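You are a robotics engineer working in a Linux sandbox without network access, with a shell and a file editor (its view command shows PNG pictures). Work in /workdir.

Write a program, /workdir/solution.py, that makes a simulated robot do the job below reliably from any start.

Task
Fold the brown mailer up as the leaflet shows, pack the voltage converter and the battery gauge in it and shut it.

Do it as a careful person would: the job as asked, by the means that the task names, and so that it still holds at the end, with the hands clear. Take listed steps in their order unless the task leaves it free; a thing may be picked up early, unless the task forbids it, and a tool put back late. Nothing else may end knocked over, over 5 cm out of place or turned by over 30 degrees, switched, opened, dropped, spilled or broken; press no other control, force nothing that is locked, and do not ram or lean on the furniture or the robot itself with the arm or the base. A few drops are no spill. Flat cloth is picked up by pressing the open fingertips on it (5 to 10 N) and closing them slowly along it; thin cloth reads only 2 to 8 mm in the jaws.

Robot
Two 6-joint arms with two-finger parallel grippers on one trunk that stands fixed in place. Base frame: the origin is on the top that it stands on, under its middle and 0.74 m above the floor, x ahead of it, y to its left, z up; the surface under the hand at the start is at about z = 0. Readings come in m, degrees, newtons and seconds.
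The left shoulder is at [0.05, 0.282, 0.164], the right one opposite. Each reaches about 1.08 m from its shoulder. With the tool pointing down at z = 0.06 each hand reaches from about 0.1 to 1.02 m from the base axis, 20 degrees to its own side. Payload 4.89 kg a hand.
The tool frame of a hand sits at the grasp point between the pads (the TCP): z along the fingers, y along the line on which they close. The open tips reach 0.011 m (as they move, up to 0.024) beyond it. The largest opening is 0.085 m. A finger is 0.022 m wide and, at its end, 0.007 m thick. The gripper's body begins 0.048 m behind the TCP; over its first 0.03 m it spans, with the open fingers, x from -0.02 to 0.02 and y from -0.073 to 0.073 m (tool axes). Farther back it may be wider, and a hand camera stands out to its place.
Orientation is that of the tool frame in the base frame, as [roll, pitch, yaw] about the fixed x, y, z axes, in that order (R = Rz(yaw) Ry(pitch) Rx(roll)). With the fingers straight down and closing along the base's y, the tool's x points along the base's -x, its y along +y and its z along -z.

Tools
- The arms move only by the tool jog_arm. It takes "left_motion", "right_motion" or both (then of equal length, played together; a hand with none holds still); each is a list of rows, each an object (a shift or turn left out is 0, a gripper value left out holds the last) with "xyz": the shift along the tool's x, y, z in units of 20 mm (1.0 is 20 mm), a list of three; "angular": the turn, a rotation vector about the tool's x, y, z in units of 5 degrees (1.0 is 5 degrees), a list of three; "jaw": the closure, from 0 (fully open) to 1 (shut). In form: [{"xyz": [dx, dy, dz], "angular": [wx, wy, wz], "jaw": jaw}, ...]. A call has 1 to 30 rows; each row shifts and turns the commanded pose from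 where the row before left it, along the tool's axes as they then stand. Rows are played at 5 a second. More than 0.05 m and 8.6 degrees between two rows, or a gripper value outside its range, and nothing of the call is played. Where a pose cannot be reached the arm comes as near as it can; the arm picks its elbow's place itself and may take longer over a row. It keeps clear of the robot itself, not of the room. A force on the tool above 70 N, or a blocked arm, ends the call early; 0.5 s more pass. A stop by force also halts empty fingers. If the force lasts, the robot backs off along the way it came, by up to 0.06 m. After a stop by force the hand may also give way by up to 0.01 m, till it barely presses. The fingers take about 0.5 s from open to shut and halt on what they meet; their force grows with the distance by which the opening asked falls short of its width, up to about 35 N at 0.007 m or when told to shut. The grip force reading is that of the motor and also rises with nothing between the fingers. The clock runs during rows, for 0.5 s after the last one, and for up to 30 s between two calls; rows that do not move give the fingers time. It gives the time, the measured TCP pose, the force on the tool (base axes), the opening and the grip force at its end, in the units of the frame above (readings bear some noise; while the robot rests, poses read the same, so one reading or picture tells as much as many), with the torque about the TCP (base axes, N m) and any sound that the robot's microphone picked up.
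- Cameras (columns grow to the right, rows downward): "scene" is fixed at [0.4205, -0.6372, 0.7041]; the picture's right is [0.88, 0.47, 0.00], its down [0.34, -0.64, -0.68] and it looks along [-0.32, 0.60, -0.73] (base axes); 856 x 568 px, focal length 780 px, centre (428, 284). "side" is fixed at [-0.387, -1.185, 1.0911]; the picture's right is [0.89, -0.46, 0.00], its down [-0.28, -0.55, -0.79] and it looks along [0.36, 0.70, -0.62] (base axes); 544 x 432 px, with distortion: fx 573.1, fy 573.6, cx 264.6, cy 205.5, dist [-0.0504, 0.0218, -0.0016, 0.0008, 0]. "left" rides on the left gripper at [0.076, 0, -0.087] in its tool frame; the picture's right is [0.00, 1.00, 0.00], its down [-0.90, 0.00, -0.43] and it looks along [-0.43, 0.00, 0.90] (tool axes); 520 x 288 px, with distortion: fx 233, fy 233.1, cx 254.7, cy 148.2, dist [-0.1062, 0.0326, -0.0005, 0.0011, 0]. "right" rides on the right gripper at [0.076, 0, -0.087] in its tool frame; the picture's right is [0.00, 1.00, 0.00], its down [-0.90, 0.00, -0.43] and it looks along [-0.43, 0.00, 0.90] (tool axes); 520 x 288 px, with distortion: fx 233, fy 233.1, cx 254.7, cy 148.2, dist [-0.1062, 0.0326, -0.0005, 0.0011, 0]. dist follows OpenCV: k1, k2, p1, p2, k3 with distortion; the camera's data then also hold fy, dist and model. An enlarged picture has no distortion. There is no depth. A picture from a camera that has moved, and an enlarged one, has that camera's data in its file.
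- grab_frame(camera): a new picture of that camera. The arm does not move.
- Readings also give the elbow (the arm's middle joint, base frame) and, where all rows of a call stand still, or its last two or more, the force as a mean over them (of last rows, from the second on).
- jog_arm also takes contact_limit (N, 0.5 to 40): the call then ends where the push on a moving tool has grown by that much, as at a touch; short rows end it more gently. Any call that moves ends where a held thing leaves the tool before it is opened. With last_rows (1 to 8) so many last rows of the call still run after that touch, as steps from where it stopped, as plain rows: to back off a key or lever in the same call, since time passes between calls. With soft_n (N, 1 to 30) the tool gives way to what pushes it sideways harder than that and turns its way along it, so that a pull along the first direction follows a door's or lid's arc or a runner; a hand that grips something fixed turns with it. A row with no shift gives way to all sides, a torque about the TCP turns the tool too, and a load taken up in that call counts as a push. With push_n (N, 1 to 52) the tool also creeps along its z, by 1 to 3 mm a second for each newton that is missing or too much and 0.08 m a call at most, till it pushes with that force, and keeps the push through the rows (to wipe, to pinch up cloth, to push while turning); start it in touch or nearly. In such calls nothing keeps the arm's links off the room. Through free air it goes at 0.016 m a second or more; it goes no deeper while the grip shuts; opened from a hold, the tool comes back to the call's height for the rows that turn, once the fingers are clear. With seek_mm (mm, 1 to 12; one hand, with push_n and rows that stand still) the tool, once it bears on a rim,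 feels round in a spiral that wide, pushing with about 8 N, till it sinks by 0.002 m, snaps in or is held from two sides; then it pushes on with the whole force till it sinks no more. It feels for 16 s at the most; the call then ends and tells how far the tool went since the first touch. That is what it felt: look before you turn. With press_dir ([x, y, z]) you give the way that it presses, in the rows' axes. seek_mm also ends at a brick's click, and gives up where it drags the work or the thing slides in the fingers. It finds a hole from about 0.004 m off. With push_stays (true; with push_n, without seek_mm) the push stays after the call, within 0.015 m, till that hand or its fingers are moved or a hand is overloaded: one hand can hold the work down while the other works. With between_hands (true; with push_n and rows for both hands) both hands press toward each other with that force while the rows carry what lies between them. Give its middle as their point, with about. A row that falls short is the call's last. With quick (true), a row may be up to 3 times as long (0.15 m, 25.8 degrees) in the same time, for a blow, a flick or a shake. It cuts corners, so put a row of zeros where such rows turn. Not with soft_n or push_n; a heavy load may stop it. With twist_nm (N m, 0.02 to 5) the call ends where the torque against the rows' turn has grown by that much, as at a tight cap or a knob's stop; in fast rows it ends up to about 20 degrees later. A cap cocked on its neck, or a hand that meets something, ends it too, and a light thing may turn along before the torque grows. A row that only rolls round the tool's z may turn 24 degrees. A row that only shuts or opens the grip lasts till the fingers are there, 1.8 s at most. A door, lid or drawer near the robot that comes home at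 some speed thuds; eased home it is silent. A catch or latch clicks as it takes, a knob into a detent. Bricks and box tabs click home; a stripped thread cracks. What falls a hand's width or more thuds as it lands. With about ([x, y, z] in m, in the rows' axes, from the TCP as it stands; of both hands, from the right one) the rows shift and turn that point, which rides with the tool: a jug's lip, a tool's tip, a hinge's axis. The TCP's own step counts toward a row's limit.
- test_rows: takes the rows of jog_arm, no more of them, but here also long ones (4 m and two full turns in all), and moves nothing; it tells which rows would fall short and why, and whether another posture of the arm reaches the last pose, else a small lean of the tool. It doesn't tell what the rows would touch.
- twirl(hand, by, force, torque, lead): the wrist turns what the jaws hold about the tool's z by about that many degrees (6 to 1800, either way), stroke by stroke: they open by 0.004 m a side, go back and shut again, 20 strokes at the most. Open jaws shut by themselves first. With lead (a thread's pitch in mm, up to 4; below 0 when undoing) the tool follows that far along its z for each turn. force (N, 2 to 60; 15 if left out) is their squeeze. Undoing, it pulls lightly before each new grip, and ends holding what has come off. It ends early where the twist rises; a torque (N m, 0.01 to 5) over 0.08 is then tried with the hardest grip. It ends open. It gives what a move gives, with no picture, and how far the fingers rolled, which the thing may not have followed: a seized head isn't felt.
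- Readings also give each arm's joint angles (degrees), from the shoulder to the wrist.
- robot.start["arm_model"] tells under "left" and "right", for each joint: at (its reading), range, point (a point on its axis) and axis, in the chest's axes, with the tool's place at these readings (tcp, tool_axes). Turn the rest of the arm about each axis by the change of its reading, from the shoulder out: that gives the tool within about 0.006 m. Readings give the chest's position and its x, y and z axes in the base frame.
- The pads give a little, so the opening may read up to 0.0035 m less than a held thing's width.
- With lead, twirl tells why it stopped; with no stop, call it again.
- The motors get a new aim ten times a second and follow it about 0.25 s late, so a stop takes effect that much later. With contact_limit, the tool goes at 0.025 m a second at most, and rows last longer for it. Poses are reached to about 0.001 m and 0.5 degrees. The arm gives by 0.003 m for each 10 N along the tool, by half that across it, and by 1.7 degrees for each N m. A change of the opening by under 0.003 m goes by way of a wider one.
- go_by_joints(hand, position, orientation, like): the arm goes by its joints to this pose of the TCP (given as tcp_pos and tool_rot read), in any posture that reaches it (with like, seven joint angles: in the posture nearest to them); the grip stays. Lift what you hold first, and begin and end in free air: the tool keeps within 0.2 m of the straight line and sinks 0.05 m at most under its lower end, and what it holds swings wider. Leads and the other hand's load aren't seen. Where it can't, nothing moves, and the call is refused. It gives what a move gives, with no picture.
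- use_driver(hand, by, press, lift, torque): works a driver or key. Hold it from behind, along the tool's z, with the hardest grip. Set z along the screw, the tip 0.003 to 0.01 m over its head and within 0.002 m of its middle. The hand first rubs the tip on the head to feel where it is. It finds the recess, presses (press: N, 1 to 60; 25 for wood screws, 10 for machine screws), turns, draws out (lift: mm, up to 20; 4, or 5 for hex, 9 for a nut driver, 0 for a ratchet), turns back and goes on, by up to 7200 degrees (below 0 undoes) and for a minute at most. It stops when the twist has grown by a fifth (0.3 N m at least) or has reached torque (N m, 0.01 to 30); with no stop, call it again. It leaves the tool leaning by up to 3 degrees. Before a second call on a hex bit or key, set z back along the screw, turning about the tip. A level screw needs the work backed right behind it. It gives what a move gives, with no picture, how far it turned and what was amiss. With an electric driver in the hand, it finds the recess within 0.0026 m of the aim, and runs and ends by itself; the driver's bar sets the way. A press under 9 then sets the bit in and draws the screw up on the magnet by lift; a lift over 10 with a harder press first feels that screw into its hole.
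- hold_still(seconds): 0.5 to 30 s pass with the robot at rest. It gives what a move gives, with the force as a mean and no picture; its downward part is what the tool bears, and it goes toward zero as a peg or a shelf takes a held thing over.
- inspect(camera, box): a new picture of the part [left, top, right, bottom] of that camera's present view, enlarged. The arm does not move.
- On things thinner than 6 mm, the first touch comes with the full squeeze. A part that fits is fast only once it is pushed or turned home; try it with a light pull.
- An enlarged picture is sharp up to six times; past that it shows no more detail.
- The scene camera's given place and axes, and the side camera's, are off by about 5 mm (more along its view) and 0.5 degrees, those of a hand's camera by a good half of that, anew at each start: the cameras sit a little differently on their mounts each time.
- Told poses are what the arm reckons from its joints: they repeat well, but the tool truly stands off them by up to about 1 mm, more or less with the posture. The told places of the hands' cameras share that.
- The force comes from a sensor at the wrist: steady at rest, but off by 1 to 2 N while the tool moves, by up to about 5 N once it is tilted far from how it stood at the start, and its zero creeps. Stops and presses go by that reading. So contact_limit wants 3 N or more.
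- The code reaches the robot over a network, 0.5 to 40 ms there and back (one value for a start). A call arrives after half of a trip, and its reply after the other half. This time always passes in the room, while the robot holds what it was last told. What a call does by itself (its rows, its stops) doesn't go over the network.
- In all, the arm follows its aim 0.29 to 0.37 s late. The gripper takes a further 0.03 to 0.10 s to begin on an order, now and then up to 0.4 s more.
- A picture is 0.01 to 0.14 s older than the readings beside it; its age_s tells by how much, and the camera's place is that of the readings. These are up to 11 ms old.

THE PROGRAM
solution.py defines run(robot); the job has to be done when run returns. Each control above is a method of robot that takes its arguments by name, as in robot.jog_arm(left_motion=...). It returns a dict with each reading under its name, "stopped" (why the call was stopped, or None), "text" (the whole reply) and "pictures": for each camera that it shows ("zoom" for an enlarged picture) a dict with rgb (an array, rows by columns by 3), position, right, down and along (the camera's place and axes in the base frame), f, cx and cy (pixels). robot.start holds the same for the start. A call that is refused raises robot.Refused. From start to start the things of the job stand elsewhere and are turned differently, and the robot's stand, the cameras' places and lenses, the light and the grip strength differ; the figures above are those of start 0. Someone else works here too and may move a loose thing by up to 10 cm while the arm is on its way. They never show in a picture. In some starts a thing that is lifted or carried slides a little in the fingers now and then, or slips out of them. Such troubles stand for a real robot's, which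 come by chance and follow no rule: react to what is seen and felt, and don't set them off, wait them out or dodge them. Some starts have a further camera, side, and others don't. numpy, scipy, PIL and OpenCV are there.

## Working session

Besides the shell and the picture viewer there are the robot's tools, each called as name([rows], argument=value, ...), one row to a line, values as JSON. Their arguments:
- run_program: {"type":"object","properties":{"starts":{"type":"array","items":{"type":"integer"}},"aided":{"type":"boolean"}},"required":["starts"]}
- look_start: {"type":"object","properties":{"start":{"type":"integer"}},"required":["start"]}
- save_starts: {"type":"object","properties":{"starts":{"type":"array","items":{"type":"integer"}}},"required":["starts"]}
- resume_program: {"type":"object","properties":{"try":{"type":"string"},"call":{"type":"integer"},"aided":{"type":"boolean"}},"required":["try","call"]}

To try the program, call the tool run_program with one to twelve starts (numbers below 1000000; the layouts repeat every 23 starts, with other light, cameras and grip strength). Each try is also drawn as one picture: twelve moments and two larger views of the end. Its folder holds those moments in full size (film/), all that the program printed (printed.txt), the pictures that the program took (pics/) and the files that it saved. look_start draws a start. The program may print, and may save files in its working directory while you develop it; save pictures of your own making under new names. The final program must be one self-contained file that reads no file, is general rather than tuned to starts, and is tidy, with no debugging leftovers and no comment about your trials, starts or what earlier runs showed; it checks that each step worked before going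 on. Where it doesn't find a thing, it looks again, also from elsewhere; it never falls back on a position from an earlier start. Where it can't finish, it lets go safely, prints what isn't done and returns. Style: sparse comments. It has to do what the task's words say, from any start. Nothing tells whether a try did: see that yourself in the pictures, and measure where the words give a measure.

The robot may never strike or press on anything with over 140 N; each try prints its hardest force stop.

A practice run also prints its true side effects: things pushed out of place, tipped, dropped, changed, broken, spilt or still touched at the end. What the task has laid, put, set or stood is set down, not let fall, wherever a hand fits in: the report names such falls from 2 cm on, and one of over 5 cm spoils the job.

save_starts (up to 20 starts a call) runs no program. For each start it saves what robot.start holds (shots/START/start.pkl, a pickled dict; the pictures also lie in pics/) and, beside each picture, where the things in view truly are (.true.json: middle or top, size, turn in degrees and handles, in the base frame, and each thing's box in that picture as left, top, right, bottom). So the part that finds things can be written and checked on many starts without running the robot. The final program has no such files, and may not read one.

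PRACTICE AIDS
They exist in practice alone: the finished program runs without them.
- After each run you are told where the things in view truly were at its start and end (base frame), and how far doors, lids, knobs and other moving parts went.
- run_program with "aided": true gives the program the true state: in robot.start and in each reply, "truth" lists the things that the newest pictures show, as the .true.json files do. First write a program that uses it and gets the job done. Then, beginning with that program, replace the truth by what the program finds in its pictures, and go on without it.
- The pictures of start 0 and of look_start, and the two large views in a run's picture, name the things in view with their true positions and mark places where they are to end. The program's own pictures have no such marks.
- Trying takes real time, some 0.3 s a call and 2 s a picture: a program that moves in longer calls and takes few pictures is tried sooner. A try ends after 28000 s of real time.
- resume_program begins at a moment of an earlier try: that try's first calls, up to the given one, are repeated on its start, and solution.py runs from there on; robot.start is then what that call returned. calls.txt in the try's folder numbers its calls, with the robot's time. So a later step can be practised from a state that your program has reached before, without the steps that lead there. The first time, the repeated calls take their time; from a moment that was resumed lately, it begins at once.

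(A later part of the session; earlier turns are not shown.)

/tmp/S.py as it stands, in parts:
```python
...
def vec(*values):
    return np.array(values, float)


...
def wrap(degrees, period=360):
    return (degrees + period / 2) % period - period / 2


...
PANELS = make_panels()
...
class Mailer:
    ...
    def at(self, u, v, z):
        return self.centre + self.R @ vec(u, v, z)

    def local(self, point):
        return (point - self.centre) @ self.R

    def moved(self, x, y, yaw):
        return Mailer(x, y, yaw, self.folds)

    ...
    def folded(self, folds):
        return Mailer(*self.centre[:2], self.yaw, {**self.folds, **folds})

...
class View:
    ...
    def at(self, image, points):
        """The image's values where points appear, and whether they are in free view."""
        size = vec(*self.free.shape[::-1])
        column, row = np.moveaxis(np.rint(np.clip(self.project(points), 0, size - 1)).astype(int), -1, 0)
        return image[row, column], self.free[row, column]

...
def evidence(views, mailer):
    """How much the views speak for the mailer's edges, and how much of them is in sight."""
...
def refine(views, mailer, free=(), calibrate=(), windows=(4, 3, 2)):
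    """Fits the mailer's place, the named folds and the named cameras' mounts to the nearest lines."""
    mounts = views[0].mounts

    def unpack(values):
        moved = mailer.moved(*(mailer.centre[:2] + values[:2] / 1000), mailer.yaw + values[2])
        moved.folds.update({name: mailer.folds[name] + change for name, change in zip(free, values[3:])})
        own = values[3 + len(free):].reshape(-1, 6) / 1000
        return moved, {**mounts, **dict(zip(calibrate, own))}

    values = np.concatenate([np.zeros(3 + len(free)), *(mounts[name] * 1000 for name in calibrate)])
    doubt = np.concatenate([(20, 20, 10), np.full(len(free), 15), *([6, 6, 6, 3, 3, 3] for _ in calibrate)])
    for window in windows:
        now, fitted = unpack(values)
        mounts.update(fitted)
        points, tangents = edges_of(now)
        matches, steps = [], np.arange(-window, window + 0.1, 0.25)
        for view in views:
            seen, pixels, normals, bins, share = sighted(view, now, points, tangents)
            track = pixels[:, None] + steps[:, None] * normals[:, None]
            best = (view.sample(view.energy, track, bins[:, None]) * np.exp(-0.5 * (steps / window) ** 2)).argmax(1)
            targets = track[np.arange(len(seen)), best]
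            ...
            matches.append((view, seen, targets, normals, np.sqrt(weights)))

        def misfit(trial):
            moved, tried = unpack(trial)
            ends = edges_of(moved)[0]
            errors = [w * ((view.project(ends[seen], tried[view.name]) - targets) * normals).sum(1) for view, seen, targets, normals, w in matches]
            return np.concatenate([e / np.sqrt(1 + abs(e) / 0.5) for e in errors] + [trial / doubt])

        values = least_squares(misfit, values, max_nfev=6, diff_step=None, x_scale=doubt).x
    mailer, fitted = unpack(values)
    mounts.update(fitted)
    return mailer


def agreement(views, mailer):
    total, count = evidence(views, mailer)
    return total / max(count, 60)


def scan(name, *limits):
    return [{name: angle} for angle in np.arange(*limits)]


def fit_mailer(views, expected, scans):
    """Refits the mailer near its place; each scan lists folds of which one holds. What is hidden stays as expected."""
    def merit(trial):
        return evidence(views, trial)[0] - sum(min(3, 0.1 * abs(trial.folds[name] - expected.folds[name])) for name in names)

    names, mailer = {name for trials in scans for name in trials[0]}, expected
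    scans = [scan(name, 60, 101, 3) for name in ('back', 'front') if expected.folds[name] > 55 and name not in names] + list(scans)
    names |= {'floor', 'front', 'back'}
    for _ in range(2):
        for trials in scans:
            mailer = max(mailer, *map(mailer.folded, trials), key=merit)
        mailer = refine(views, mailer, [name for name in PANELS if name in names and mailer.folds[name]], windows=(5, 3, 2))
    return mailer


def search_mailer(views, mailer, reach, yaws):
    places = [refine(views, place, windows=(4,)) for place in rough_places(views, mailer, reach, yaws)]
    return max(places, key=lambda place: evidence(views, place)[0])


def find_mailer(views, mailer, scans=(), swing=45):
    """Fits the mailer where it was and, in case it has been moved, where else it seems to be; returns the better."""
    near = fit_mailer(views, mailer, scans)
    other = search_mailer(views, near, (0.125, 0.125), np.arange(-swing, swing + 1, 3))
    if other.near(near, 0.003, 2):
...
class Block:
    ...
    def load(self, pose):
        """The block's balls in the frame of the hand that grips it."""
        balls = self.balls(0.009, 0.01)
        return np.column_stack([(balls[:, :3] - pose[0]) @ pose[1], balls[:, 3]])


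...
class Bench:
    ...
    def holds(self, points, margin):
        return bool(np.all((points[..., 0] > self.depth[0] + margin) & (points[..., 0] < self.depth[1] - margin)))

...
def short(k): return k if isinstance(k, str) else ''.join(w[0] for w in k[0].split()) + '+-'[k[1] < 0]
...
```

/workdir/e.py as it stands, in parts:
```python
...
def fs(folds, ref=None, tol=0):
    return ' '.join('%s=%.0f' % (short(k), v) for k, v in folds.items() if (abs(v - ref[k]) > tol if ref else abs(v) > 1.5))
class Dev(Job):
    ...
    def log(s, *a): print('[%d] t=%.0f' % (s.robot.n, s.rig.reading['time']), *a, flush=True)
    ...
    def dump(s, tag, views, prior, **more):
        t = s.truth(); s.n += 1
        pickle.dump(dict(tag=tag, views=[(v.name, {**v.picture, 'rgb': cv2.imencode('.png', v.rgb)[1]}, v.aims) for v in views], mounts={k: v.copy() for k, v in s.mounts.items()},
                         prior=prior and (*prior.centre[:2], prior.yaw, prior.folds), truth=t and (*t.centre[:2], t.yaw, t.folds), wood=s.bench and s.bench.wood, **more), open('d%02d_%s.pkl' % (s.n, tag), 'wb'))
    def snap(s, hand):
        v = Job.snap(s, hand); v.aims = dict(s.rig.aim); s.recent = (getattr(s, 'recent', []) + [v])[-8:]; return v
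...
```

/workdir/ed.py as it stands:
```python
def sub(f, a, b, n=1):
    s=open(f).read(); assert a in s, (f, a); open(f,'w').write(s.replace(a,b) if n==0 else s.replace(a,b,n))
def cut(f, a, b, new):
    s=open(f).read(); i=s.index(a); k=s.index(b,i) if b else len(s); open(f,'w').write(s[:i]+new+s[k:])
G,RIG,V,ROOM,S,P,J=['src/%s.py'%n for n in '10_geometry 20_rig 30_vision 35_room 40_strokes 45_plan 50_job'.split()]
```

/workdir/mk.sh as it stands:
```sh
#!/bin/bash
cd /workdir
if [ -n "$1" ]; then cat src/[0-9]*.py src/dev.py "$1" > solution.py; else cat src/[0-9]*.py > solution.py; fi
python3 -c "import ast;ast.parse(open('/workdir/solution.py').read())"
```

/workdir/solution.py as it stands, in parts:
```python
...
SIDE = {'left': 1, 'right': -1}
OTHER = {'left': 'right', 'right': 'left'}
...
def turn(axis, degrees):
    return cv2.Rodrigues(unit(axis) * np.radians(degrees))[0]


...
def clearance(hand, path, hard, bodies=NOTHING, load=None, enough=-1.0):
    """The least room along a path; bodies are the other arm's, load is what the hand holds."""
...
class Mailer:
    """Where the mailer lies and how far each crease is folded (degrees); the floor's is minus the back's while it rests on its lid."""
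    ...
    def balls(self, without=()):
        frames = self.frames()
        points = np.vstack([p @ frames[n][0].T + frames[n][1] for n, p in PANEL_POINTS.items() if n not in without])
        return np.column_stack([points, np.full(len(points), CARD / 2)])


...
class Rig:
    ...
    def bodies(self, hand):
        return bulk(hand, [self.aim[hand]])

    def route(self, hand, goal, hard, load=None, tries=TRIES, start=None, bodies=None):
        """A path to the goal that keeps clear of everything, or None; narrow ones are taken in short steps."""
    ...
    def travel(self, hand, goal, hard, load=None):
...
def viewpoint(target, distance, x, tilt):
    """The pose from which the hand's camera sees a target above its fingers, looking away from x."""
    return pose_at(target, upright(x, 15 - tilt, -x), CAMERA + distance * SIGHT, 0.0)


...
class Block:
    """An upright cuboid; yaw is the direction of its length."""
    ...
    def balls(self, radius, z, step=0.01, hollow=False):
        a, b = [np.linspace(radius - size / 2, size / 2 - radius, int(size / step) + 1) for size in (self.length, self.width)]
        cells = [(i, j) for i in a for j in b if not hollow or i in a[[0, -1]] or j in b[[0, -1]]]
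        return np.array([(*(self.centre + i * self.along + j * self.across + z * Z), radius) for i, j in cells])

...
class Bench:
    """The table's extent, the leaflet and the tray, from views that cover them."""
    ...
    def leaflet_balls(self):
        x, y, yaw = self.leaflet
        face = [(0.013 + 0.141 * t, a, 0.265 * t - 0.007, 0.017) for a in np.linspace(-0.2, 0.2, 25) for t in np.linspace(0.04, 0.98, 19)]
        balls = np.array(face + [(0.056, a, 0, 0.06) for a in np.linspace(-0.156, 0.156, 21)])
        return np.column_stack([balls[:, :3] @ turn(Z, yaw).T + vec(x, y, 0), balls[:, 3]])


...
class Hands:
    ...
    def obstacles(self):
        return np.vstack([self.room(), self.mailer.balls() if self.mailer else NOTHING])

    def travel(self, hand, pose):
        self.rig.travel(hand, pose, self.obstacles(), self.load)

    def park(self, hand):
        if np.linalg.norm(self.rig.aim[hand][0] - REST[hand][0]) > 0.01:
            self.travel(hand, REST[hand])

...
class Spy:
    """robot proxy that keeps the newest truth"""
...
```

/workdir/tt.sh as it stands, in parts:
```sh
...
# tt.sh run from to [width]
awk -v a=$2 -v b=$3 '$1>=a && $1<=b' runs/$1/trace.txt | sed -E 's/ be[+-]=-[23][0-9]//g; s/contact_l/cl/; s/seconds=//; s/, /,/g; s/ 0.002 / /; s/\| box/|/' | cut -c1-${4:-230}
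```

```bash
cd /workdir; for s in 1 5 6 9 13 14; do echo "== $s"; n=$(grep -m1 'bending the wings' runs/055_start$s/log.txt | sed -E 's/\[([0-9]+)\].*/\1/'); awk -v a=$n '$1>=a && $3=="h" && $4=="seconds=4"' runs/055_start$s/trace.txt | sed -E 's/ (ow|t|i|fe|be|o)[+-]=[-0-9]+//g; s/, /,/g; s/seconds=4//' | cut -c1-210; awk -v a=$n '{m=$0; gsub(/[^0-9].*/,"",m)} {split($1,b,/[][]/); if (b[2]>=a) print}' runs/055_start$s/log.txt | sed -n '1,/tuck flap/p' | grep -E 'plan|seen' | sed -E 's/ t=[0-9]+//; s/  +/ /g; s/cpu.*//; s/agree//' | cut -c1-120; done
```

```text
== 1
339 1024 h   | l [40.7,-52.3,49.8] o3.2 F[3.5,0.3,1.6] | r [-91.7,34.0,113.6] o85.2 F[0.4,0.1,0.5] | box 0.337 0.136 0.002 104.0 0 front=89 back=87 lid=-4 w-=154
362 1094 h   | l [39.3,-52.9,48.6] o3.2 F[3.6,0.7,1.3] | r [-94.0,40.3,115.2] o85.2 F[0.3,-0.1,0.0] | box 0.335 0.137 0.002 104.0 0 front=89 back=85 lid=-3 w-=155
402 1217 h   | l [122.2,-2.6,120.2] o84.3 F[20.5,-5.5,14.8] | r [-37.9,-52.6,52.3] o10.0 F[-19.9,4.0,4.6] | box 0.329 0.026 0.012 168.0 8 front=90 back=83 w+=76 w-=92
453 1388 h   | l [91.3,15.4,110.1] o85.2 F[4.0,-2.3,1.9] | r [-35.6,-52.4,49.5] o3.2 F[-1.6,0.5,-0.4] | box 0.334 0.043 0.002 131.0 0 front=89 back=91 w+=157 lid=6 w-=92
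[330] seen err -0.5 0.7 -0.0 moved -1 1 -0  0.40 | true | est 
[330] plan right -1 room 20 [2, 1] 
[351] seen err -0.8 -0.2 -0.5 moved -2 0 -0  0.40 | true | est 
[351] plan right -1 room 20 [2, 0] 
[377] seen err -0.9 -0.4 0.0 moved -2 -1 1  0.39 | true | est 
[393] seen err 0.5 1.1 -0.1 moved -1 -1 0  0.37 | true | est 
[393] plan left 1 room 20 [6, 0] 
[427] seen err 0.2 9.3 0.4 BAD moved 16 22 14  0.33 | true back=91 lid=9 w+=43 | est back=100 lid=0
[442] seen err 0.1 1.2 -0.4 moved 0 1 -1  0.35 | true back=91 lid=9 | est back=97 lid=0
[442] plan left 1 room 13 [6, 0] 
[468] seen err -0.4 2.9 -0.5 moved 0 -0 -0  0.34 | true lid=7 | est lid=0
== 5
369 1078 h   | l [-41.2,-52.7,48.7] o3.2 F[-1.9,0.8,0.8] | r [90.1,34.0,114.0] o85.1 F[1.6,-2.1,0.2] | box 0.331 -0.118 0.002 -56.0 0 front=89 back=87 lid=-4 w+=160
391 1144 h   | l [-91.6,35.8,114.7] o85.1 F[-1.5,-1.9,0.5] | r [34.9,-51.9,50.6] o3.2 F[0.6,0.3,0.8] | box 0.331 -0.12 0.002 -57.0 0 front=89 back=88 lid=-4 w-=156 w+=93
[360] seen err -0.3 1.8 -0.3 moved -3 3 -1  0.42 | true | est 
[360] plan right 1 room 20 [2, 0] 
[382] seen err -0.1 -1.2 -0.4 moved -1 -0 -0  0.41 | true | est 
[382] plan left -1 room 20 [6, 0] 
[403] seen err -0.7 -1.2 0.1 moved -1 -1 -0  0.40 | true | est 
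== 6
474 1535 h   | l [-41.5,-52.8,48.8] o2.7 F[-1.6,-1.4,2.0] | r [91.5,33.4,113.8] o85.3 F[1.4,-0.8,0.5] | box 0.319 0.155 0.002 -109.0 0 w+=161 lid=-4 back=87 front=88
512 1640 h   | l [-48.1,21.0,130.6] o0.0 F[-1.2,-2.6,0.1] | r [37.0,-52.1,50.1] o3.2 F[-0.1,0.5,2.0] | box 0.325 0.151 0.002 -115.0 0 w+=93 w-=163 lid=-4 back=88 front=88
[465] seen err -0.1 1.2 -0.4 moved -2 2 -1  0.35 | true | est 
[465] plan right 1 room 20 [2, 0] 
[489] seen err -1.1 5.3 -0.2 BAD moved -1 -0 -0  0.30 | true | est 
[504] seen err -1.1 3.2 -0.2 BAD moved -1 1 -0  0.32 | true | est 
[504] plan left -1 room 13 [4, 2] 
[525] seen err -0.2 3.9 -0.2 BAD moved -1 0 -0  0.31 | true | est 
== 9
439 1251 h   | l [-40.7,-52.2,48.1] o3.2 F[-0.1,0.3,-0.6] | r [91.6,37.3,113.1] o85.1 F[-0.1,-1.7,-0.3] | box 0.293 0.018 0.002 -78.0 0 front=89 back=86 w+=157 lid=-4
461 1315 h   | l [-120.4,-0.7,121.7] o84.8 F[-19.9,-2.1,13.6] | r [34.3,-53.2,53.1] o9.3 F[15.4,7.5,8.1] | box 0.306 -0.003 0.013 -95.0 8 front=88 back=85 w+=91 w-=81
485 1408 h   | l [-91.6,13.2,109.3] o85.1 F[-0.8,-0.8,-1.2] | r [38.2,-52.0,49.3] o3.2 F[-0.3,1.1,-1.6] | box 0.29 0.012 0.002 -79.0 0 front=89 back=91 w+=90 lid=10 w-=154
[417] seen err 0.1 -1.1 0.3 moved 4 1 2  0.37 | true front=91 | est front=68
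[417] plan right 1 room 20 [2, 0] 
[429] seen err -0.2 -1.5 -0.1 moved -1 -4 0  0.41 | true front=91 | est 
[429] plan right 1 room 20 [2, 0] 
[452] seen err 0.1 -1.1 0.0 moved 0 0 -0  0.41 | true | est 
[452] plan left -1 room 20 [6, 0] 
[475] seen err -0.0 -2.9 -0.6 moved -4 -0 0  0.37 | true back=91 lid=12 w-=46 | est back=99 lid=0 w-=37
[475] plan left -1 room 0 [4, 0] 
[501] seen err 0.6 -2.2 0.3 moved 1 0 0  0.35 | true lid=8 | est lid=0
== 13
440 1380 h   | l [-42.5,-52.8,49.2] o3.2 F[-0.2,-0.3,0.9] | r [90.4,36.1,114.7] o85.2 F[-1.5,0.3,0.5] | box 0.219 0.078 0.002 -39.0 0 w+=156 front=89 back=87 lid=-4
479 1503 h   | l [-66.0,11.5,138.7] o0.0 F[-19.2,-5.1,14.9] | r [39.4,-52.4,57.2] o6.0 F[19.4,8.0,18.9] | box 0.212 -0.048 0.028 -54.0 18 w+=90 front=89 back=85 w-=94
517 1641 h   | l [-94.0,46.3,115.6] o85.2 F[-1.9,-3.1,1.8] | r [33.0,-52.7,50.0] o3.2 F[-0.1,1.4,0.6] | box 0.229 -0.063 0.002 -61.0 0 w+=90 front=89 back=82 lid=3 flap=31 w-=166
[431] seen err -0.8 -1.1 -0.6 moved -4 10 -4  0.39 | true | est 
[431] plan right 1 room 20 [2, 0] 
[456] seen err -0.6 -1.3 0.3 moved -1 -0 0  0.40 | true | est 
[469] seen err -0.6 -3.6 -0.7 BAD moved 0 -1 -1  0.40 | true | est 
[469] plan left -1 room 11 [4, 2] 
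[492] seen err -0.3 -2.6 0.3 moved -6 1 1  0.30 | true lid=16 flap=32 w-=53 | est back=96 lid=0 flap=0 w+=96 w-=27
[508] seen err -0.7 -2.0 -0.4 moved 0 -3 -1  0.29 | true back=82 lid=13 flap=32 w+=90 w-=53 | est lid=0 flap=0 w+=96 w-=
[508] plan left -1 room 20 [6, 0] 
[532] seen err -0.3 -2.4 0.4 moved -2 -0 1  0.32 | true lid=10 flap=29 w+=90 | est lid=0 flap=0
== 14
335 992 h   | l [-90.5,33.6,113.4] o85.3 F[-0.1,-1.6,0.6] | r [41.4,-52.0,48.5] o3.1 F[1.4,0.0,-0.6] | box 0.251 -0.062 0.002 -142.0 0 front=89 back=87 lid=-4 w-=158
376 1109 h   | l [-38.6,-52.3,48.8] o3.1 F[-0.5,1.3,-0.3] | r [47.1,27.9,132.2] o0.0 F[0.4,-0.7,-1.4] | box 0.272 -0.013 0.002 -116.0 1 front=88 w+=169 back=87 lid=-4 w-=92
[326] seen err 0.6 0.8 0.4 moved -3 1 -0  0.38 | true | est 
[326] plan left -1 room 20 [2, 0] 
[351] seen err 0.5 1.3 0.3 moved 1 1 0  0.41 | true | est 
[367] seen err 0.6 -1.4 0.4 moved -0 -1 0  0.40 | true | est front=80
[367] plan right 1 room 14 [4, 2] 
[392] seen err 1.0 -2.1 0.3 moved 1 -1 0  0.39 | true | est front=76
```

```bash
cd /workdir; cat ev.py tv.py; ls runs/*/d*_locate.pkl | wc -l; cat dry.py | head -60
```

```text
"""re-run find_mailer on locate dumps: ev.py part nparts globs"""
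exec(open('tv.py').read())
k,n=int(sys.argv[1]),int(sys.argv[2])
files=sorted(f for g in sys.argv[3:] for f in glob.glob(g))[k::n]
ag=[]
for p in files:
    d,views,prior,truth=load(p)
    if not truth: continue
    m=find_mailer(views,prior,d['scans']); a=agreement(views,m); ag.append(a)
    e=(*(truth.local(m.centre)[:2]*1000),wrap(m.yaw-truth.yaw))
    names={'front','back',*(nm for s in d['scans'] for nm in s[0])}-{'floor'}
    off={nm:(round(m.folds[nm]),round(truth.folds[nm])) for nm in names if abs(m.folds[nm]-truth.folds[nm])>7 and not (nm[0] in('top','inner') and truth.folds['outer',nm[1]]>80)}
    if max(map(abs,e))>2.2 or off or a<.2: print(p[5:].replace('_start','/').replace('_locate.pkl',''),'%.1f %.1f %.1f'%e,'a%.2f'%a,' '.join('%s=%d/%d'%(short(k),*v) for k,v in off.items()),flush=True)
print('agree',np.percentile(ag,[0,5,25,50,75]).round(2),len(ag))
"""helpers to load vision dumps"""
import glob, os, sys
exec(open('/tmp/S.py').read())
def load(p):
    d=pickle.load(open(p,'rb')); mounts=d['mounts']; views=[]
    for name,pic,aims in d['views']:
        pic=dict(pic); pic['rgb']=cv2.imdecode(pic['rgb'],1)
        views.append(View(name,pic,np.vstack([POST,ARM_FEET,*[all_balls(h,[a]) for h,a in aims.items()]]),mounts))
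    M=lambda t: t and Mailer(*t)
    return d,views,M(d['prior']),M(d['truth'])
def bench_of(p):
    d=pickle.load(open(os.path.dirname(p)+'/d01_survey.pkl','rb'))
    b=Bench.__new__(Bench); b.__dict__.update(d['bench']); b.tray=Block(*d['tray']); return b
456
"""offline dry run on the surveyed benches: no pictures, nominal folds"""
import sys, traceback
exec(open('/workdir/solution.py').read())
from fake import Fake
B=pickle.load(open('benches.pkl','rb'))
L=pickle.load(open('layouts.pkl','rb'))
fit_mailer=lambda v,m,s:m
class Dry(Job):
    def snap(s,hand): return None
    def confirm(s,hand): pass
    def look(s,hand,*a,**k):
        s.snap=lambda h:1; r=Job.look(s,hand,*a,**k)
        if not r: s.out.append('NOLOOK')
        return r
    def locate(s,scans=(),views=None): views or s.look_round(s.mailer.at(0,.02,.03),-s.mailer.v)
    def take_stock(s): pass
    def lock_tab(s,*a): return True
    def pry_front(s):
        _,hand,(press,pry)=s.arrange(pry_works); s.hold_down(OTHER[hand],press,32,pry[0]); s.travel(hand,pry[0]); s.expect({'front':17})
    def pinch(s,hand,path): s.rig.move(hand,path[1]); s.rig.grip(hand,1)
    def slide(s,place,hand,path):
        s.out.append('->%s(%.0f,%.0f,%.0f)'%(hand[0],*place.centre[:2]*100,place.yaw)); s.rig.press=lambda *a:0; Job.slide(s,place,hand,path)
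    def arrange(s,f):
        w,h,p=Job.arrange(s,f); r=w.choose(h,s.mailer,s.room(),s.bench,-1,.02)[0]
        s.out.append('%s%s%.0f'%(h[0].upper(),'-0+'[w.end+1],r*1000)); return w,h,p
    def carry_thing(s,thing,spots,height):
        hand,grip,spot=s.transfer(thing,spots,height); s.travel(hand,grip[0]); b=thing.balls(.009,.01); del s.things[thing.size]
        s.load=np.column_stack([(b[:,:3]-grip[1][0])@grip[1][1],b[:,3]]); s.travel(hand,set_down(grip[1],thing,spot,height)[0]); s.load=None
        if s.in_mailer(spot): s.packed[thing.size]=s.mailer.local(spot.centre)[0]
        s.out.append('[%s (%.0f,%.0f)]'%(hand[0],*spot.centre[:2]*100)); return spot
def dry(n):
    f=Fake(n); j=Dry(f); o=B[n]; j.out=[]; t=time.time()
    for h in SIDE: f.put(h,REST[h])
    j.rig=Rig(f); j.rig.touch=lambda hand,shift,**k: j.rig.go(hand,shifted(j.rig.aim[hand],shift*.5))
    go=j.rig.go; j.rig.go=lambda *a,contact_limit=None,**k: go(*a,**k)
    op=j.rig.opening; j.rig.opening=lambda h: .0095 if j.rig.aim[h][2]==1 and abs(abs(j.mailer.local(j.rig.aim[h][0])[0])-.085)<.006 else op(h)
    j.mailer=Mailer(*o['m']); j.bench=b=Bench.__new__(Bench); b.__dict__.update(o['bench']); b.tray=Block(*o['tray'])
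    j.fixed=np.vstack([b.leaflet_balls(),b.tray.balls(.006,.006,hollow=True)]); j.things={z:Block(L[n][k][:2],L[n][k][3],*z) for z,k in zip(SIZES,('voltage converter','battery gauge'))}
    try:
        for name,step,done,scans in j.steps():
            j.out.append('| '+name.split()[0][:2]+name.split()[-1][:2])
            j.shunned=[]
            while not done():
                try: step()
                except Cramped as e:
                    j.out.append('CRAMPED(%s)'%str(e)[4:20]); j.shunned.append(j.mailer)
                    if len(j.shunned)>2: raise
                j.clear_off()
                if scans: j.locate()
    except Trouble as e: j.out.append('FAIL '+str(e)+' @'+'<'.join(x.name for x in traceback.extract_tb(e.__traceback__)[::-1][1:4]))
    print(n,'(%.0f,%.0f,%.0f)'%(o['m'][0]*100,o['m'][1]*100,o['m'][2]),*j.out,'cpu %.0f t %.0f'%(time.time()-t,f.t),flush=True)
    return j
if __name__=='__main__':
    for n in map(int,sys.argv[1:]): dry(n)
```

```bash
cd /workdir; cat > x.py <<'EOF'
from ed import *
sub(V,'''    scans = [scan(name, 60, 101, 3) for name in ('back', 'front') if expected.folds[name] > 55 and name not in names] + list(scans)
    names |= {'floor', 'front', 'back'}
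''','''    rolled = sum(expected.folds['outer', end] > 80 for end in (1, -1))
    slack = [scan(name, *((81, 93, 2) if rolled else (60, 101, 3))) for name in ('back', 'front') if expected.folds[name] > 55]
    slack += [scan('lid', -3, 19, 3)] * (rolled == 2 and expected.folds['lid'] < 30)
    scans = [trials for trials in slack if not names & set(trials[0])] + list(scans)
    names |= {'floor', 'front', 'back', *(name for trials in slack for name in trials[0])}
''')
sub(V,'''    for _ in range(2):
        for trials in scans:
            mailer = max(mailer, *map(mailer.folded, trials), key=merit)
        mailer = refine(views, mailer, [name for name in PANELS if name in names and mailer.folds[name]], windows=(5, 3, 2))
    return mailer
''','''
    def fit(mailer):
        for _ in range(2):
            for trials in scans:
                mailer = max(mailer, *map(mailer.folded, trials), key=merit)
            mailer = refine(views, mailer, [name for name in PANELS if name in names and mailer.folds[name]], windows=(5, 3, 2))
        return mailer

    # From above, a leaning wall looks much like a shifted one.
    shifts = (0, 0.004, -0.004, 0.009, -0.009) if rolled else (0,)
    return max((fit(expected.moved(*expected.at(0, v, 0)[:2], expected.yaw)) for v in shifts), key=merit)
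''')
sub(V,"names, mailer = {name for trials in scans for name in trials[0]}, expected","names = {name for trials in scans for name in trials[0]}")
EOF
cp /tmp/S.py /tmp/S_old.py; python3 x.py && ./mk.sh e0.py && cp solution.py /tmp/S.py
cat > ev.py <<'EOF'
"""re-run find_mailer on locate dumps: ev.py part nparts globs ; env R=min rolled"""
exec(open('tv.py').read())
k,n=int(sys.argv[1]),int(sys.argv[2]); R=int(os.environ.get('R',0))
files=sorted(f for g in sys.argv[3:] for f in glob.glob(g))
files=[f for f in files if sum(pickle.load(open(f,'rb'))['prior'][3]['outer',e]>80 for e in (1,-1))>=R][k::n]
ag=[]; E=[]; t0=time.time()
for p in files:
    d,views,prior,truth=load(p)
    if not truth: continue
    m=find_mailer(views,prior,d['scans']); a=agreement(views,m); ag.append(a)
    e=(*(truth.local(m.centre)[:2]*1000),wrap(m.yaw-truth.yaw)); E.append(e)
    names={'front','back','lid',*(nm for s in d['scans'] for nm in s[0])}-{'floor'}
    off={nm:(round(m.folds[nm]),round(truth.folds[nm])) for nm in names if abs(m.folds[nm]-truth.folds[nm])>6 and not (nm[0] in('top','inner') and truth.folds['outer',nm[1]]>80)}
    if max(map(abs,e))>2.6 or off or a<.2: print(p[5:].replace('_start','/').replace('_locate.pkl',''),'%.1f %.1f %.1f'%e,'a%.2f'%a,'ev %.0f/%.0f'%(evidence(views,m)[0],evidence(views,refine(views,truth,windows=(2,)))[0]),' '.join('%s=%d/%d'%(short(k),*v) for k,v in off.items()),flush=True)
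print('agree',np.percentile(ag,[0,5,25,50,75]).round(2),len(ag),'rms',np.sqrt((np.array(E)**2).mean(0)).round(2),'s/each %.1f'%((time.time()-t0)/len(ag)))
EOF
export OMP_NUM_THREADS=1 R=2; (python3 ev.py 0 2 'runs/055*/d*_locate.pkl' > a.txt 2>&1 &) ; python3 ev.py 1 2 'runs/055*/d*_locate.pkl' > b.txt 2>&1; sleep 15; cat a.txt b.txt
```

```text
055/1/d43 -0.4 0.7 -0.1 a0.40 ev 173/195 lid=87/81
055/13/d33 -0.9 -2.9 -0.5 a0.37 ev 266/275 
055/13/d44 -0.4 -2.4 0.3 a0.36 ev 252/262 lid=23/16 w-=45/53
055/13/d48 -0.3 -2.6 0.5 a0.36 ev 255/263 
055/13/d52 0.7 8.1 -0.5 a0.40 ev 258/244 back=92/82 lid=1/13 front=95/88
055/14/d34 0.4 -3.4 0.4 a0.40 ev 271/262 front=90/82
055/14/d38 1.4 -2.1 -0.2 a0.40 ev 211/199 front=69/89
055/5/d22 -0.6 -0.4 -0.7 a0.39 ev 303/299 front=75/89
055/5/d34 -0.9 -1.4 0.0 a0.39 ev 286/275 front=78/89
055/6/d40 -1.0 5.9 -0.4 a0.33 ev 224/220 back=95/89 lid=-8/-1
055/6/d44 -0.2 6.7 -0.5 a0.34 ev 221/215 back=97/91 lid=-8/-1
055/6/d52 -0.8 -3.0 -0.8 a0.38 ev 186/176 front=81/89
055/9/d35 0.1 -1.1 0.3 a0.37 ev 298/292 front=68/91
055/9/d44 0.6 -2.3 0.3 a0.38 ev 259/251 front=76/89
055/1/d41 -0.9 6.0 -0.5 a0.37 ev 236/248 lid=0/9 back=92/85
055/13/d42 -0.7 -3.4 -0.8 a0.40 ev 270/258 
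055/13/d50 0.7 -3.0 -0.4 a0.33 ev 189/210 
055/13/d54 -0.3 -2.8 0.1 a0.44 ev 186/204 
055/2/d19 -0.4 -0.4 -0.4 a0.40 ev 299/294 front=79/89
055/5/d32 -0.2 -1.2 -0.4 a0.39 ev 289/282 front=79/89
055/5/d40 0.1 6.3 0.4 a0.45 ev 171/196 back=97/91
055/6/d50 -0.5 -5.2 -1.2 a0.35 ev 164/157 lid=101/82 front=84/91
055/9/d31 0.8 -1.5 -0.4 a0.37 ev 297/288 front=70/91
055/9/d42 -0.1 -2.9 -0.4 a0.42 ev 276/250 
055/9/d46 0.3 -1.2 0.2 a0.39 ev 257/253 lid=0/9 flap=43/37
agree [0.31 0.33 0.37 0.39 0.41] 35 rms [0.59 2.36 0.4 ] s/each 6.0
```

```bash
cd /workdir; cat > x.py <<'EOF'
from ed import *
cut(V,'def fit_mailer(','def search_mailer(','''def fit_mailer(views, expected, scans):
    """Refits the mailer near its place; each scan lists folds of which one holds. What is hidden stays as expected."""
    def merit(trial):
        return evidence(views, trial)[0] - sum(min(3, 0.1 * abs(trial.folds[name] - expected.folds[name])) for name in limits)

    def fit(mailer):
        for _ in range(2):
            for trials in scans:
                mailer = max(mailer, *map(mailer.folded, trials), key=merit)
            mailer = refine(views, mailer, {name: limits[name] for name in limits if mailer.folds[name]}, windows=(5, 3, 2))
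        return mailer

    rolled = sum(expected.folds['outer', end] > 80 for end in (1, -1))
    slack = [scan('back', 81, 92, 2)] if rolled else [scan(name, 60, 101, 3) for name in ('back', 'front') if expected.folds[name] > 55]
    slack += [scan('lid', -3, 19, 3)] * (rolled == 2 and expected.folds['lid'] < 30)
    scans = [trials for trials in slack if not any(set(trials[0]) & set(other[0]) for other in scans)] + list(scans)
    angles = {name: [expected.folds[name], *(trial[name] for trial in trials)] for trials in scans for name in trials[0]}
    limits = {name: (min(values) - 1, max(values) + 1) for name, values in angles.items()}
    # From above, a leaning wall looks much like a shifted one.
    shifts = (0, 0.004, -0.004, 0.009, -0.009) if rolled else (0,)
    return max((fit(expected.moved(*expected.at(0, v, 0)[:2], expected.yaw)) for v in shifts), key=merit)


''')
sub(V,'''    """Fits the mailer's place, the named folds and the named cameras' mounts to the nearest lines."""
    mounts = views[0].mounts
''','''    """Fits the mailer's place, the free folds (name: limits) and the named cameras' mounts to the nearest lines."""
    mounts, free = views[0].mounts, dict(free)
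''')
sub(V,'''    for window in windows:
        now, fitted''','''    bounds = np.full((len(values), 2), (-np.inf, np.inf))
    for k, (name, limits) in enumerate(free.items(), 3):
        bounds[k] = vec(*limits) - mailer.folds[name] + (-1e-6, 1e-6)
    for window in windows:
        now, fitted''')
sub(V,"max_nfev=6, diff_step=None, x_scale=doubt).x","max_nfev=6, x_scale=doubt, bounds=bounds.T).x")
EOF
python3 x.py && ./mk.sh e0.py && cp solution.py /tmp/S.py; grep -n "def fit_mailer" -B3 src/30_vision.py | head; export OMP_NUM_THREADS=1 R=2; (python3 ev.py 0 2 'runs/055*/d*_locate.pkl' > a.txt 2>&1 &) ; python3 ev.py 1 2 'runs/055*/d*_locate.pkl' > b.txt 2>&1; sleep 15; cat a.txt b.txt
```

```text
233-    return [{name: angle} for angle in np.arange(*limits)]
234-
235-
236:def fit_mailer(views, expected, scans):
055/1/d31 -0.9 3.2 0.0 a0.40 ev 276/269 
055/13/d33 -0.9 -1.5 -0.6 a0.35 ev 271/275 front=80/89
055/13/d52 0.7 7.9 -0.4 a0.39 ev 255/244 back=92/82 lid=1/13
055/14/d34 0.4 2.9 0.5 a0.39 ev 275/262 front=76/82
055/2/d20 -0.2 -2.0 -0.2 a0.40 ev 305/295 front=76/89
055/5/d22 -0.6 0.0 -0.7 a0.38 ev 299/299 front=67/89
055/6/d40 -0.9 3.6 -0.5 a0.33 ev 232/220 
055/6/d44 -0.2 3.7 -0.2 a0.33 ev 221/215 
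055/6/d52 -0.5 -6.9 -0.8 a0.39 ev 183/176 back=83/91 front=97/89
055/9/d24 0.1 -0.2 -0.3 a0.39 ev 288/295 front=81/89
055/9/d35 0.1 -1.0 0.3 a0.38 ev 306/292 front=69/91
055/1/d29 -0.9 3.2 -0.6 a0.39 ev 265/270 
055/1/d37 -0.1 3.1 -0.4 a0.36 ev 245/243 
055/1/d41 -0.9 3.2 -0.5 a0.37 ev 240/248 
055/13/d30 -1.0 -0.3 -0.3 a0.38 ev 283/290 front=78/89
055/13/d42 -0.7 -2.9 -0.8 a0.40 ev 270/258 
055/13/d54 -0.1 -3.4 0.1 a0.44 ev 184/204 
055/2/d19 -0.5 -2.1 -0.4 a0.38 ev 296/294 front=66/89
055/5/d25 -0.1 2.2 -0.2 a0.39 ev 306/300 front=78/89
055/5/d40 -0.3 0.5 1.1 a0.44 ev 201/196 front=94/86
055/6/d42 -1.1 2.7 -0.3 a0.32 ev 224/229 
055/6/d50 -0.4 5.9 -1.6 a0.37 ev 161/157 lid=91/82
055/9/d21 0.1 -0.1 -0.2 a0.39 ev 293/294 front=78/89
055/9/d25 0.6 2.5 -0.2 a0.38 ev 299/290 front=81/89
055/9/d38 -0.1 0.6 -0.1 a0.39 ev 294/300 front=68/91
055/9/d42 -0.1 -2.8 -0.4 a0.39 ev 257/250 
055/9/d46 0.3 1.8 0.2 a0.39 ev 257/253 lid=3/9
agree [0.31 0.32 0.37 0.39 0.4 ] 35 rms [0.57 2.16 0.48] s/each 5.4
```

```bash
cd /workdir; ls old | tr '\n' ' '; grep -l -i "pickle.load\|base64" old/* *.py 2>/dev/null | tr '\n' ' '; tail -3 runs/055_start6/calls.txt | cut -c1-200; grep -n "shutting\|tuck flap" runs/055_start{1,6,13}/log.txt
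```

```text
base.py e_shut.py e_survey.py e_wings.py g.py geo.py kin.py m0.png m1.png m2.png m3.png ortho.py room.py src_v1 summ.py t.py old/g.py old/ortho.py old/room.py old/summ.py old/t.py crop.py dry.py ev.py fake.py lay.py mkbench.py st.py tr.py tv.py 635 1962.5 s jog_arm
636 1962.6 s grab_frame
637 1967.7 s jog_arm
runs/055_start1/log.txt:58:[468] t=1430 bending the tuck flap
runs/055_start1/log.txt:61:[498] t=1544 shutting the lid
runs/055_start6/log.txt:63:[525] t=1676 bending the tuck flap
runs/055_start6/log.txt:69:[569] t=1799 shutting the lid
runs/055_start6/log.txt:74:[603] t=1884 shutting the lid
runs/055_start13/log.txt:77:[532] t=1680 bending the tuck flap
runs/055_start13/log.txt:82:[574] t=1806 shutting the lid
```

```bash
cd /workdir; cat src/35_room.py | sed -n '1,75p'
```

```text
# ---- finding the other things by colour: wood is warm, the tray blue, all else neutral

SIZES = (0.064, 0.04), (0.058, 0.032)  # of the converter and the gauge
THING_HEIGHT, TRAY_RIM = 0.017, 0.012


def blueness(view, channel=2):
    rgb = cv2.GaussianBlur(view.rgb.astype('f4'), (0, 0), 0.7) + 8
    return np.log(rgb[..., channel] / rgb[..., 0])


def mosaic(views, images, xs, ys, heights, mailer=None):
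    """From above: the mean over the views of the least value at these heights; NaN where none sees it."""
    total, count, top = 0, 0, plane(xs, ys, heights[-1])
    for view, image in zip(views, images):
        values, free = zip(*[view.flattened(image.astype('f4'), plane(xs, ys, z)) for z in heights])
        weight = np.all(free, 0) / np.linalg.norm(top - view.place()[0], axis=2) ** 3
        if mailer:
            weight[weight > 0] *= in_sight(view, mailer, top[weight > 0])
        total, count = total + np.min(values, 0) * weight, count + weight
    return np.where(count > 0, total / np.maximum(count, 1e-9), np.nan)


class Block:
    """An upright cuboid; yaw is the direction of its length."""

    def __init__(self, centre, yaw, length, width):
        self.centre, self.yaw, self.length, self.width = vec(*centre[:2], 0), yaw, length, width
        self.size, (self.along, self.across) = (length, width), turn(Z, yaw)[:, :2].T

    def covers(self, points, margin=0):
        d = points - self.centre
        return (abs(d @ self.along) < self.length / 2 + margin) & (abs(d @ self.across) < self.width / 2 + margin)

    def balls(self, radius, z, step=0.01, hollow=False):
        a, b = [np.linspace(radius - size / 2, size / 2 - radius, int(size / step) + 1) for size in (self.length, self.width)]
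        cells = [(i, j) for i in a for j in b if not hollow or i in a[[0, -1]] or j in b[[0, -1]]]
        return np.array([(*(self.centre + i * self.along + j * self.across + z * Z), radius) for i, j in cells])

    def load(self, pose):
        """The block's balls in the frame of the hand that grips it."""
        balls = self.balls(0.009, 0.01)
        return np.column_stack([(balls[:, :3] - pose[0]) @ pose[1], balls[:, 3]])


def blocks_in(mask, xs, ys):
    """The rectangles round the patches of a mask, each with the share that the patch fills."""
    step = xs[1] - xs[0]
    for contour in cv2.findContours(mask.astype(np.uint8), cv2.RETR_EXTERNAL, cv2.CHAIN_APPROX_NONE)[0]:
        (i, j), (a, b), angle = cv2.minAreaRect(contour[..., ::-1].copy())
        if a * b > 0:
            block = Block((xs[0] + i * step, ys[0] + j * step), angle + 90 * (b > a), (max(a, b) + 0.5) * step, (min(a, b) + 0.5) * step)
            yield block, cv2.contourArea(contour) / (a * b)


def disc(size):
    return cv2.getStructuringElement(cv2.MORPH_ELLIPSE, (size, size))


class Bench:
    """The table's extent, the leaflet and the tray, from views that cover them."""

    def __init__(self, views):
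        xs, ys = np.arange(-0.35, 0.7, 0.004), np.arange(-0.44, 0.44, 0.004)
        near = plane(np.arange(0.03, 0.28, 0.01), np.arange(-0.3, 0.3, 0.01), 0)
        self.wood = {}
        for name in {view.name for view in views}:
            seen = [view.at(blueness(view), near) for view in views if view.name == name]
            self.wood[name] = np.percentile(np.concatenate([tint[free] for tint, free in seen]), 40)
        wood = mosaic(views, [self.tint(view) < 0.25 for view in views], xs, ys, [0])
        rows = ndimage.label(((wood > 0.5).sum(1) > 0.2 * np.isfinite(wood).sum(1)) | np.isnan(wood).all(1))[0]
        self.depth = xs[rows == rows[np.searchsorted(xs, 0.15)]][[0, -1]]
        paper = mosaic(views, [(abs(self.tint(view) - 0.5) < 0.25) - 0.5 for view in views], xs, ys, [0])
```

```bash
cd /workdir; cat old/e_shut.py | head -30 | cut -c1-220
```

```text
def sweep(job, hand, panel, angle):
    rig, m = job.rig, job.mailer
    options = list(sweep_paths(m, panel, angle))
    k = job.best(hand, options, m.balls(without=[panel]), all_balls(OTHER[hand], rig.aim[OTHER[hand]])); work = options[k]; print(k)
    job.travel(hand, work[0])
    rig.move(hand, *work[:-9], step=0.01); tell(rig, 'swept', hand, 'scene')
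    rig.wait(4); rig.move(hand, *work[-9:]); job.mailer = tell(rig, 'rest', hand, 'scene')

def hold_front(job, hand):
    rig, m = job.rig, job.mailer
    grips = job.front_grips(m, hand, m.folds['front'], leans=(25, 15, 8, 0))
    work = grips[job.best(hand, grips, m.balls(without=['front']), all_balls(OTHER[hand], rig.aim[OTHER[hand]]))]
    job.pinch(hand, work)

def hold_top(job, hand, end):
    rig, m = job.rig, job.mailer
    options = [[pose_at(m.at(end * 0.0895, 0, z), turn(m.u, slant) @ upright(x, lean, end * m.u), vec(0, 0, reach_of(1))) for z in (0.09, 0.072)] for lean in (25, 15) for slant in (0, 15, 25) for x in (-m.v, m.v, end * m
    k = job.best(hand, options, m.balls(), all_balls(OTHER[hand], rig.aim[OTHER[hand]])); path = options[k]; print(k)
    job.travel(hand, path[0]); rig.move(hand, path[1]); print(rig.touch(hand, -0.014 * Z)); rig.press(hand, 25)
    job.mailer = tell(rig, 'held', hand)

def run(robot):
    robot = Spy(robot); job = Job(robot); rig = job.rig
    job.room = leaflet_balls(-.163, -.091, 88)
    m = job.mailer = tell(rig, 'start', 'right', 'left', 'scene')
    job.travel('left', (m.at(.2, -.1, .25), upright(m.u), 1)); hold_top(job, 'left', 1); m = job.mailer
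    options = list(shut_paths(m, -1)); work = options[job.best('right', options, m.balls(without=['flap', 'lid']), all_balls('left', rig.aim['left']))]
    job.travel('right', work[0])
    for a, b in ((0, 6), (6, 10), (10, 13), (13, 16), (16, 18), (18, 20), (20, 23), (23, 28)):
        rig.move('right', *work[a:b], step=0.008, contact_limit=25); tell(rig, 'shut %d' % b, 'scene')
```

```bash
cd /workdir; cat > mkres.py <<'EOF'
"""mkres.py RUN DUMP body.py : builds solution.py that restores the job's state from a dump and runs body(job)"""
import sys,pickle,base64,glob,os
run,n,body=sys.argv[1:4]
d=pickle.load(open(glob.glob('runs/%s/d%02d_*.pkl'%(run,int(n)))[0],'rb')); s=pickle.load(open('runs/%s/d01_survey.pkl'%run,'rb'))
blob=base64.b64encode(pickle.dumps(dict(mounts=d['mounts'],prior=d['prior'],truth=d['truth'],bench=s['bench'],tray=s['tray'],things=s['things']))).decode()
open('/tmp/tail.py','w').write(open('e.py').read()+'''
import base64
D=pickle.loads(base64.b64decode(%r))
'''%blob+open(body).read()+'''
def run(robot):
    out = sys.stdout; sys.stdout = open('log.txt', 'w')
    robot = Spy(robot); job = Dev(robot); job.mounts.update(D['mounts']); job.n = 100
    job.bench = b = Bench.__new__(Bench); b.__dict__.update(D['bench']); b.tray = Block(*D['tray'])
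    job.fixed = np.vstack([b.leaflet_balls(), b.tray.balls(.006, .006, hollow=True)])
    job.mailer = Mailer(*D['truth']); robot.folds = {**D['truth'][3], **robot.folds}; robot.folds.pop('floor')
    try:
        body(job); msg = 'DONE'
    except Exception as e:
        print(' < '.join('%s:%d' % (x.name, x.lineno) for x in traceback.extract_tb(e.__traceback__)[::-1][:5])); msg = 'FAIL %r' % e
    t = job.truth(); job.log(msg, t and fs(t.folds)); sys.stdout = out; print(msg)
''')
os.system('./mk.sh /tmp/tail.py')
EOF
cat > b1.py <<'EOF'
def body(job):
    job.packed = {1: 0, 2: 0}
    m = job.mailer; views = []; tags = []
    for hand in SIDE:
        for az in (0, 45, -45, 80, -80):
            for tilt in (22, 40, 52):
                pose = viewpoint(m.at(0, .02, .05), .36, turn(Z, az) @ -m.v, tilt)
                if (az, tilt) not in tags and (az == 0 or (turn(Z, az) @ -m.v - turn(Z, -az) @ -m.v)[1] * SIDE[hand] > 0) and clearance(hand, [pose], job.obstacles(), job.rig.bodies(OTHER[hand])) > .02 and job.rig.route(hand, pose, job.obstacles(), tries=0):
                    job.travel(hand, pose); views.append(job.snap(hand)); tags.append((az, tilt))
        job.park(hand)
    job.dump('many', views, m, tags=tags); print(tags)
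EOF
ls runs/055_start6/*locate* | tail -4; sed -n '566,570p' runs/055_start6/calls.txt; python3 mkres.py 055_start6 48 b1.py; sed -n '60,80p' runs/055_start6/log.txt | cut -c1-150
```

```text
runs/055_start6/d46_locate.pkl
runs/055_start6/d48_locate.pkl
runs/055_start6/d50_locate.pkl
runs/055_start6/d52_locate.pkl
566 1792.4 s jog_arm
567 1792.4 s grab_frame
568 1797.7 s jog_arm
569 1798.6 s jog_arm
570 1806.2 s jog_arm
[504] t=1612   seen err -1.1 3.2 -0.2 BAD moved -1 1 -0 agree 0.32 | true  | est 
[504] t=1612   plan left -1 room 13 [4, 2] cpu 6
[525] t=1676   seen err -0.2 3.9 -0.2 BAD moved -1 0 -0 agree 0.31 | true  | est 
[525] t=1676 bending the tuck flap
[525] t=1676   slide left [0.3086 0.0707] 265.7685050557658
[539] t=1720   seen err -0.7 4.1 0.3 BAD moved -2 -1 1 agree 0.33 | true  | est 
[539] t=1720   plan right 1 room 12 [4, 2] cpu 8
[542] t=1727   confirm: truly off -0.7 4.1 0.3
[569] t=1799   seen err -0.6 6.2 0.3 BAD moved -0 0 0 agree 0.33 | true  | est 
[569] t=1799 shutting the lid
[569] t=1799   plan right 1 room 9 [2, 0, 4] cpu 1
[571] t=1806   confirm: truly off -0.6 6.2 0.3
   [583] stop: row 6 (right hand): the force on the tool changed by as much as 
[603] t=1884   seen err -1.2 -5.5 -0.7 BAD moved -3 -5 -6 agree 0.32 | true front=91 lid=82 flap=97 | est back=81 lid=76 flap=90
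[603] t=1884 shutting the lid
[603] t=1884   plan right 1 room 9 [2, 0, 10] cpu 1
[606] t=1892   confirm: truly off -1.2 -5.5 -0.7
[637] t=1968   seen err -0.5 -5.5 -0.6 BAD moved -1 -9 -2 agree 0.40 | true front=89 back=91 | est front=95
[637] t=1968 DONE front=89 back=91 lid=91 flap=88 o+=90 t+=83 i+=96 fe+=89 be+=90 w+=93 o-=90 t-=86 i-=93 fe-=89 be-=89 w-=94
```

resume_program(try="055_start6", call=569, aided=true)

```text
start 6: the program ran to its end; ended at 1842 s after 26 calls; force stops 0; side effects: none; picture: runs/056_start6/film.png
truly, at the start (base frame, m): brown mailer middle [0.159, 0.144, 0.002], turned -99.0 degrees; voltage converter middle [0.225, -0.22, 0.012], turned 11.0 degrees; brown mailer inside top [0.163, 0.144, 0.003], turned -99.0 degrees; battery gauge middle [0.226, -0.134, 0.009], turned 118.0 degrees; mailer leaflet middle [0.488, -0.087, 0.134], turned -98.0 degrees; brown mailer right lid wing middle [0.302, 0.022, 0.002], turned to 0.0 degrees (shut 90.0, open 0.0); blue parts tray middle [0.192, -0.26, 0.006], turned -62.0 degrees; brown mailer tuck flap middle [0.392, 0.108, 0.002], turned to -0.1 degrees (shut 90.0, open 0.0); brown mailer right back ear middle [0.221, 0.026, 0.002], turned to 0.0 degrees (shut 90.0, open 0.0); brown mailer left lid wing middle [0.333, 0.217, 0.002], turned to 0.0 degrees (shut 90.0, open 0.0); brown mailer lid middle [0.317, 0.119, 0.002], turned to 0.0 degrees (shut 90.0, open 0.0); brown mailer right inner wall middle [0.13, -0.036, 0.002], turned to -0.0 degrees (shut 90.0, open 0.0); brown mailer right wall top middle [0.135, -0.005, 0.002], turned to -0.0 degrees (shut 90.0, open 0.0)
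truly, at the end (base frame, m): brown mailer middle [0.313, 0.069, 0.002], turned -95.0 degrees; voltage converter middle [0.313, 0.098, 0.011], turned 174.0 degrees; brown mailer inside top [0.317, 0.069, 0.003], turned -95.0 degrees; battery gauge middle [0.314, 0.042, 0.012], turned 178.0 degrees; brown mailer left lid wing middle [0.349, 0.142, 0.111], turned to 94.6 degrees (shut 90.0, open 0.0)
truly, parts that move: brown mailer right lid wing turns from 90 (shut) to 0 (open) degrees: 0 at the start, -4.6 to 160.9 on the way, 92.7 at the end; brown mailer tuck flap turns from 90 (shut) to 0 (open) degrees: -0.1 at the start, -0.6 to 78.4 on the way, 38.9 at the end; brown mailer right back ear turns from 90 (shut) to 0 (open) degrees: 0 at the start, -55.3 to 156.3 on the way, 89.4 at the end; brown mailer left lid wing turns from 90 (shut) to 0 (open) degrees: 0 at the start, 0 to 164.9 on the way, 94.6 at the end; brown mailer lid turns from 90 (shut) to 0 (open) degrees: 0 at the start, -3.9 to 6 on the way, 0.7 at the end; brown mailer right inner wall turns from 90 (shut) to 0 (open) degrees: -0 at the start, -0 to 111.3 on the way, 94.8 at the end; brown mailer right wall top turns from 90 (shut) to 0 (open) degrees: -0 at the start, -0 to 85.3 on the way, 84.5 at the end; brown mailer left back ear turns from 90 (shut) to 0 (open) degrees: -0 at the start, -55.3 to 153.1 on the way, 89.4 at the end
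DONE
```

```bash
cd /workdir; cat runs/056_start6/log.txt | head -3 | cut -c1-250; cat > t3.py <<'EOF'
exec(open('tv.py').read())
d,views,prior,truth=load(glob.glob('runs/%s/d*_many.pkl'%sys.argv[1])[0]); T=dict(zip(d['tags'],views))
p=truth.folded({'back':87,'lid':0,'front':89} if truth.folds['lid']<50 else {'lid':89,'flap':90,'front':89,'back':89}); p=p.moved(*p.at(.001,.002,0)[:2],p.yaw+.5)
for tilt in (22,40,52):
  for a,b in ((45,-45),(80,-80),(0,80),(0,-80),(45,-80),(80,-45),(0,45),(0,-45)):
    if (a,tilt) in T and (b,tilt) in T:
        v=[T[a,tilt],T[b,tilt]]; m=fit_mailer(v,p,[scan('flap',-24,70,4)] if truth.folds['lid']<50 else [scan('lid',0,94,2)])
        print(tilt,a,b,'%.1f %.1f %.1f'%(*(truth.local(m.centre)[:2]*1000),wrap(m.yaw-truth.yaw)),'a%.2f'%agreement(v,m),' '.join('%s %.0f/%.0f'%(k,m.folds[k],truth.folds[k]) for k in('back','lid','flap')))
cv2.imwrite('v.png',np.vstack([np.hstack([T[k].rgb[...,::-1] for k in row if k in T][:2]) for row in ([(0,22),(0,40),(0,52)],[(45,40),(-45,40),(80,40),(-80,40),(45,22),(-45,22)])]))
EOF
OMP_NUM_THREADS=1 python3 t3.py 056_start6
```

```text
[(0, 22), (0, 40), (-45, 22), (-80, 22), (-80, 40), (-80, 52), (45, 22), (45, 40), (45, 52), (80, 22), (80, 40)]
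[26] t=1842 DONE front=89 back=90 flap=39 o+=90 t+=84 i+=95 fe+=89 be+=89 w+=93 o-=90 t-=86 i-=93 fe-=89 be-=89 w-=95
22 45 -45 -0.6 2.7 0.3 a0.34 back 91/90 lid 0/1 flap 39/39
22 80 -80 -0.1 1.0 0.4 a0.39 back 90/90 lid 0/1 flap 44/39
22 0 80 0.3 0.9 0.7 a0.35 back 90/90 lid 0/1 flap 39/39
22 0 -80 -0.8 0.7 0.3 a0.34 back 90/90 lid 0/1 flap 38/39
22 45 -80 -0.5 2.0 0.4 a0.35 back 92/90 lid -2/1 flap 41/39
22 80 -45 -0.0 1.2 0.4 a0.37 back 90/90 lid 0/1 flap 40/39
22 0 45 -0.2 2.1 0.5 a0.31 back 91/90 lid 0/1 flap 38/39
22 0 -45 -0.8 2.1 0.3 a0.32 back 91/90 lid 0/1 flap 38/39
40 80 -80 0.7 0.6 0.4 a0.41 back 90/90 lid 0/1 flap 40/39
40 0 80 0.6 -0.3 0.6 a0.40 back 89/90 lid 2/1 flap 38/39
40 0 -80 -1.0 -0.8 0.0 a0.39 back 89/90 lid 2/1 flap 38/39
40 45 -80 0.8 -0.1 0.3 a0.40 back 90/90 lid 0/1 flap 39/39
40 0 45 0.7 -0.8 0.5 a0.40 back 89/90 lid 3/1 flap 36/39
52 45 -80 0.7 -1.1 0.1 a0.42 back 88/90 lid 3/1 flap 37/39
```

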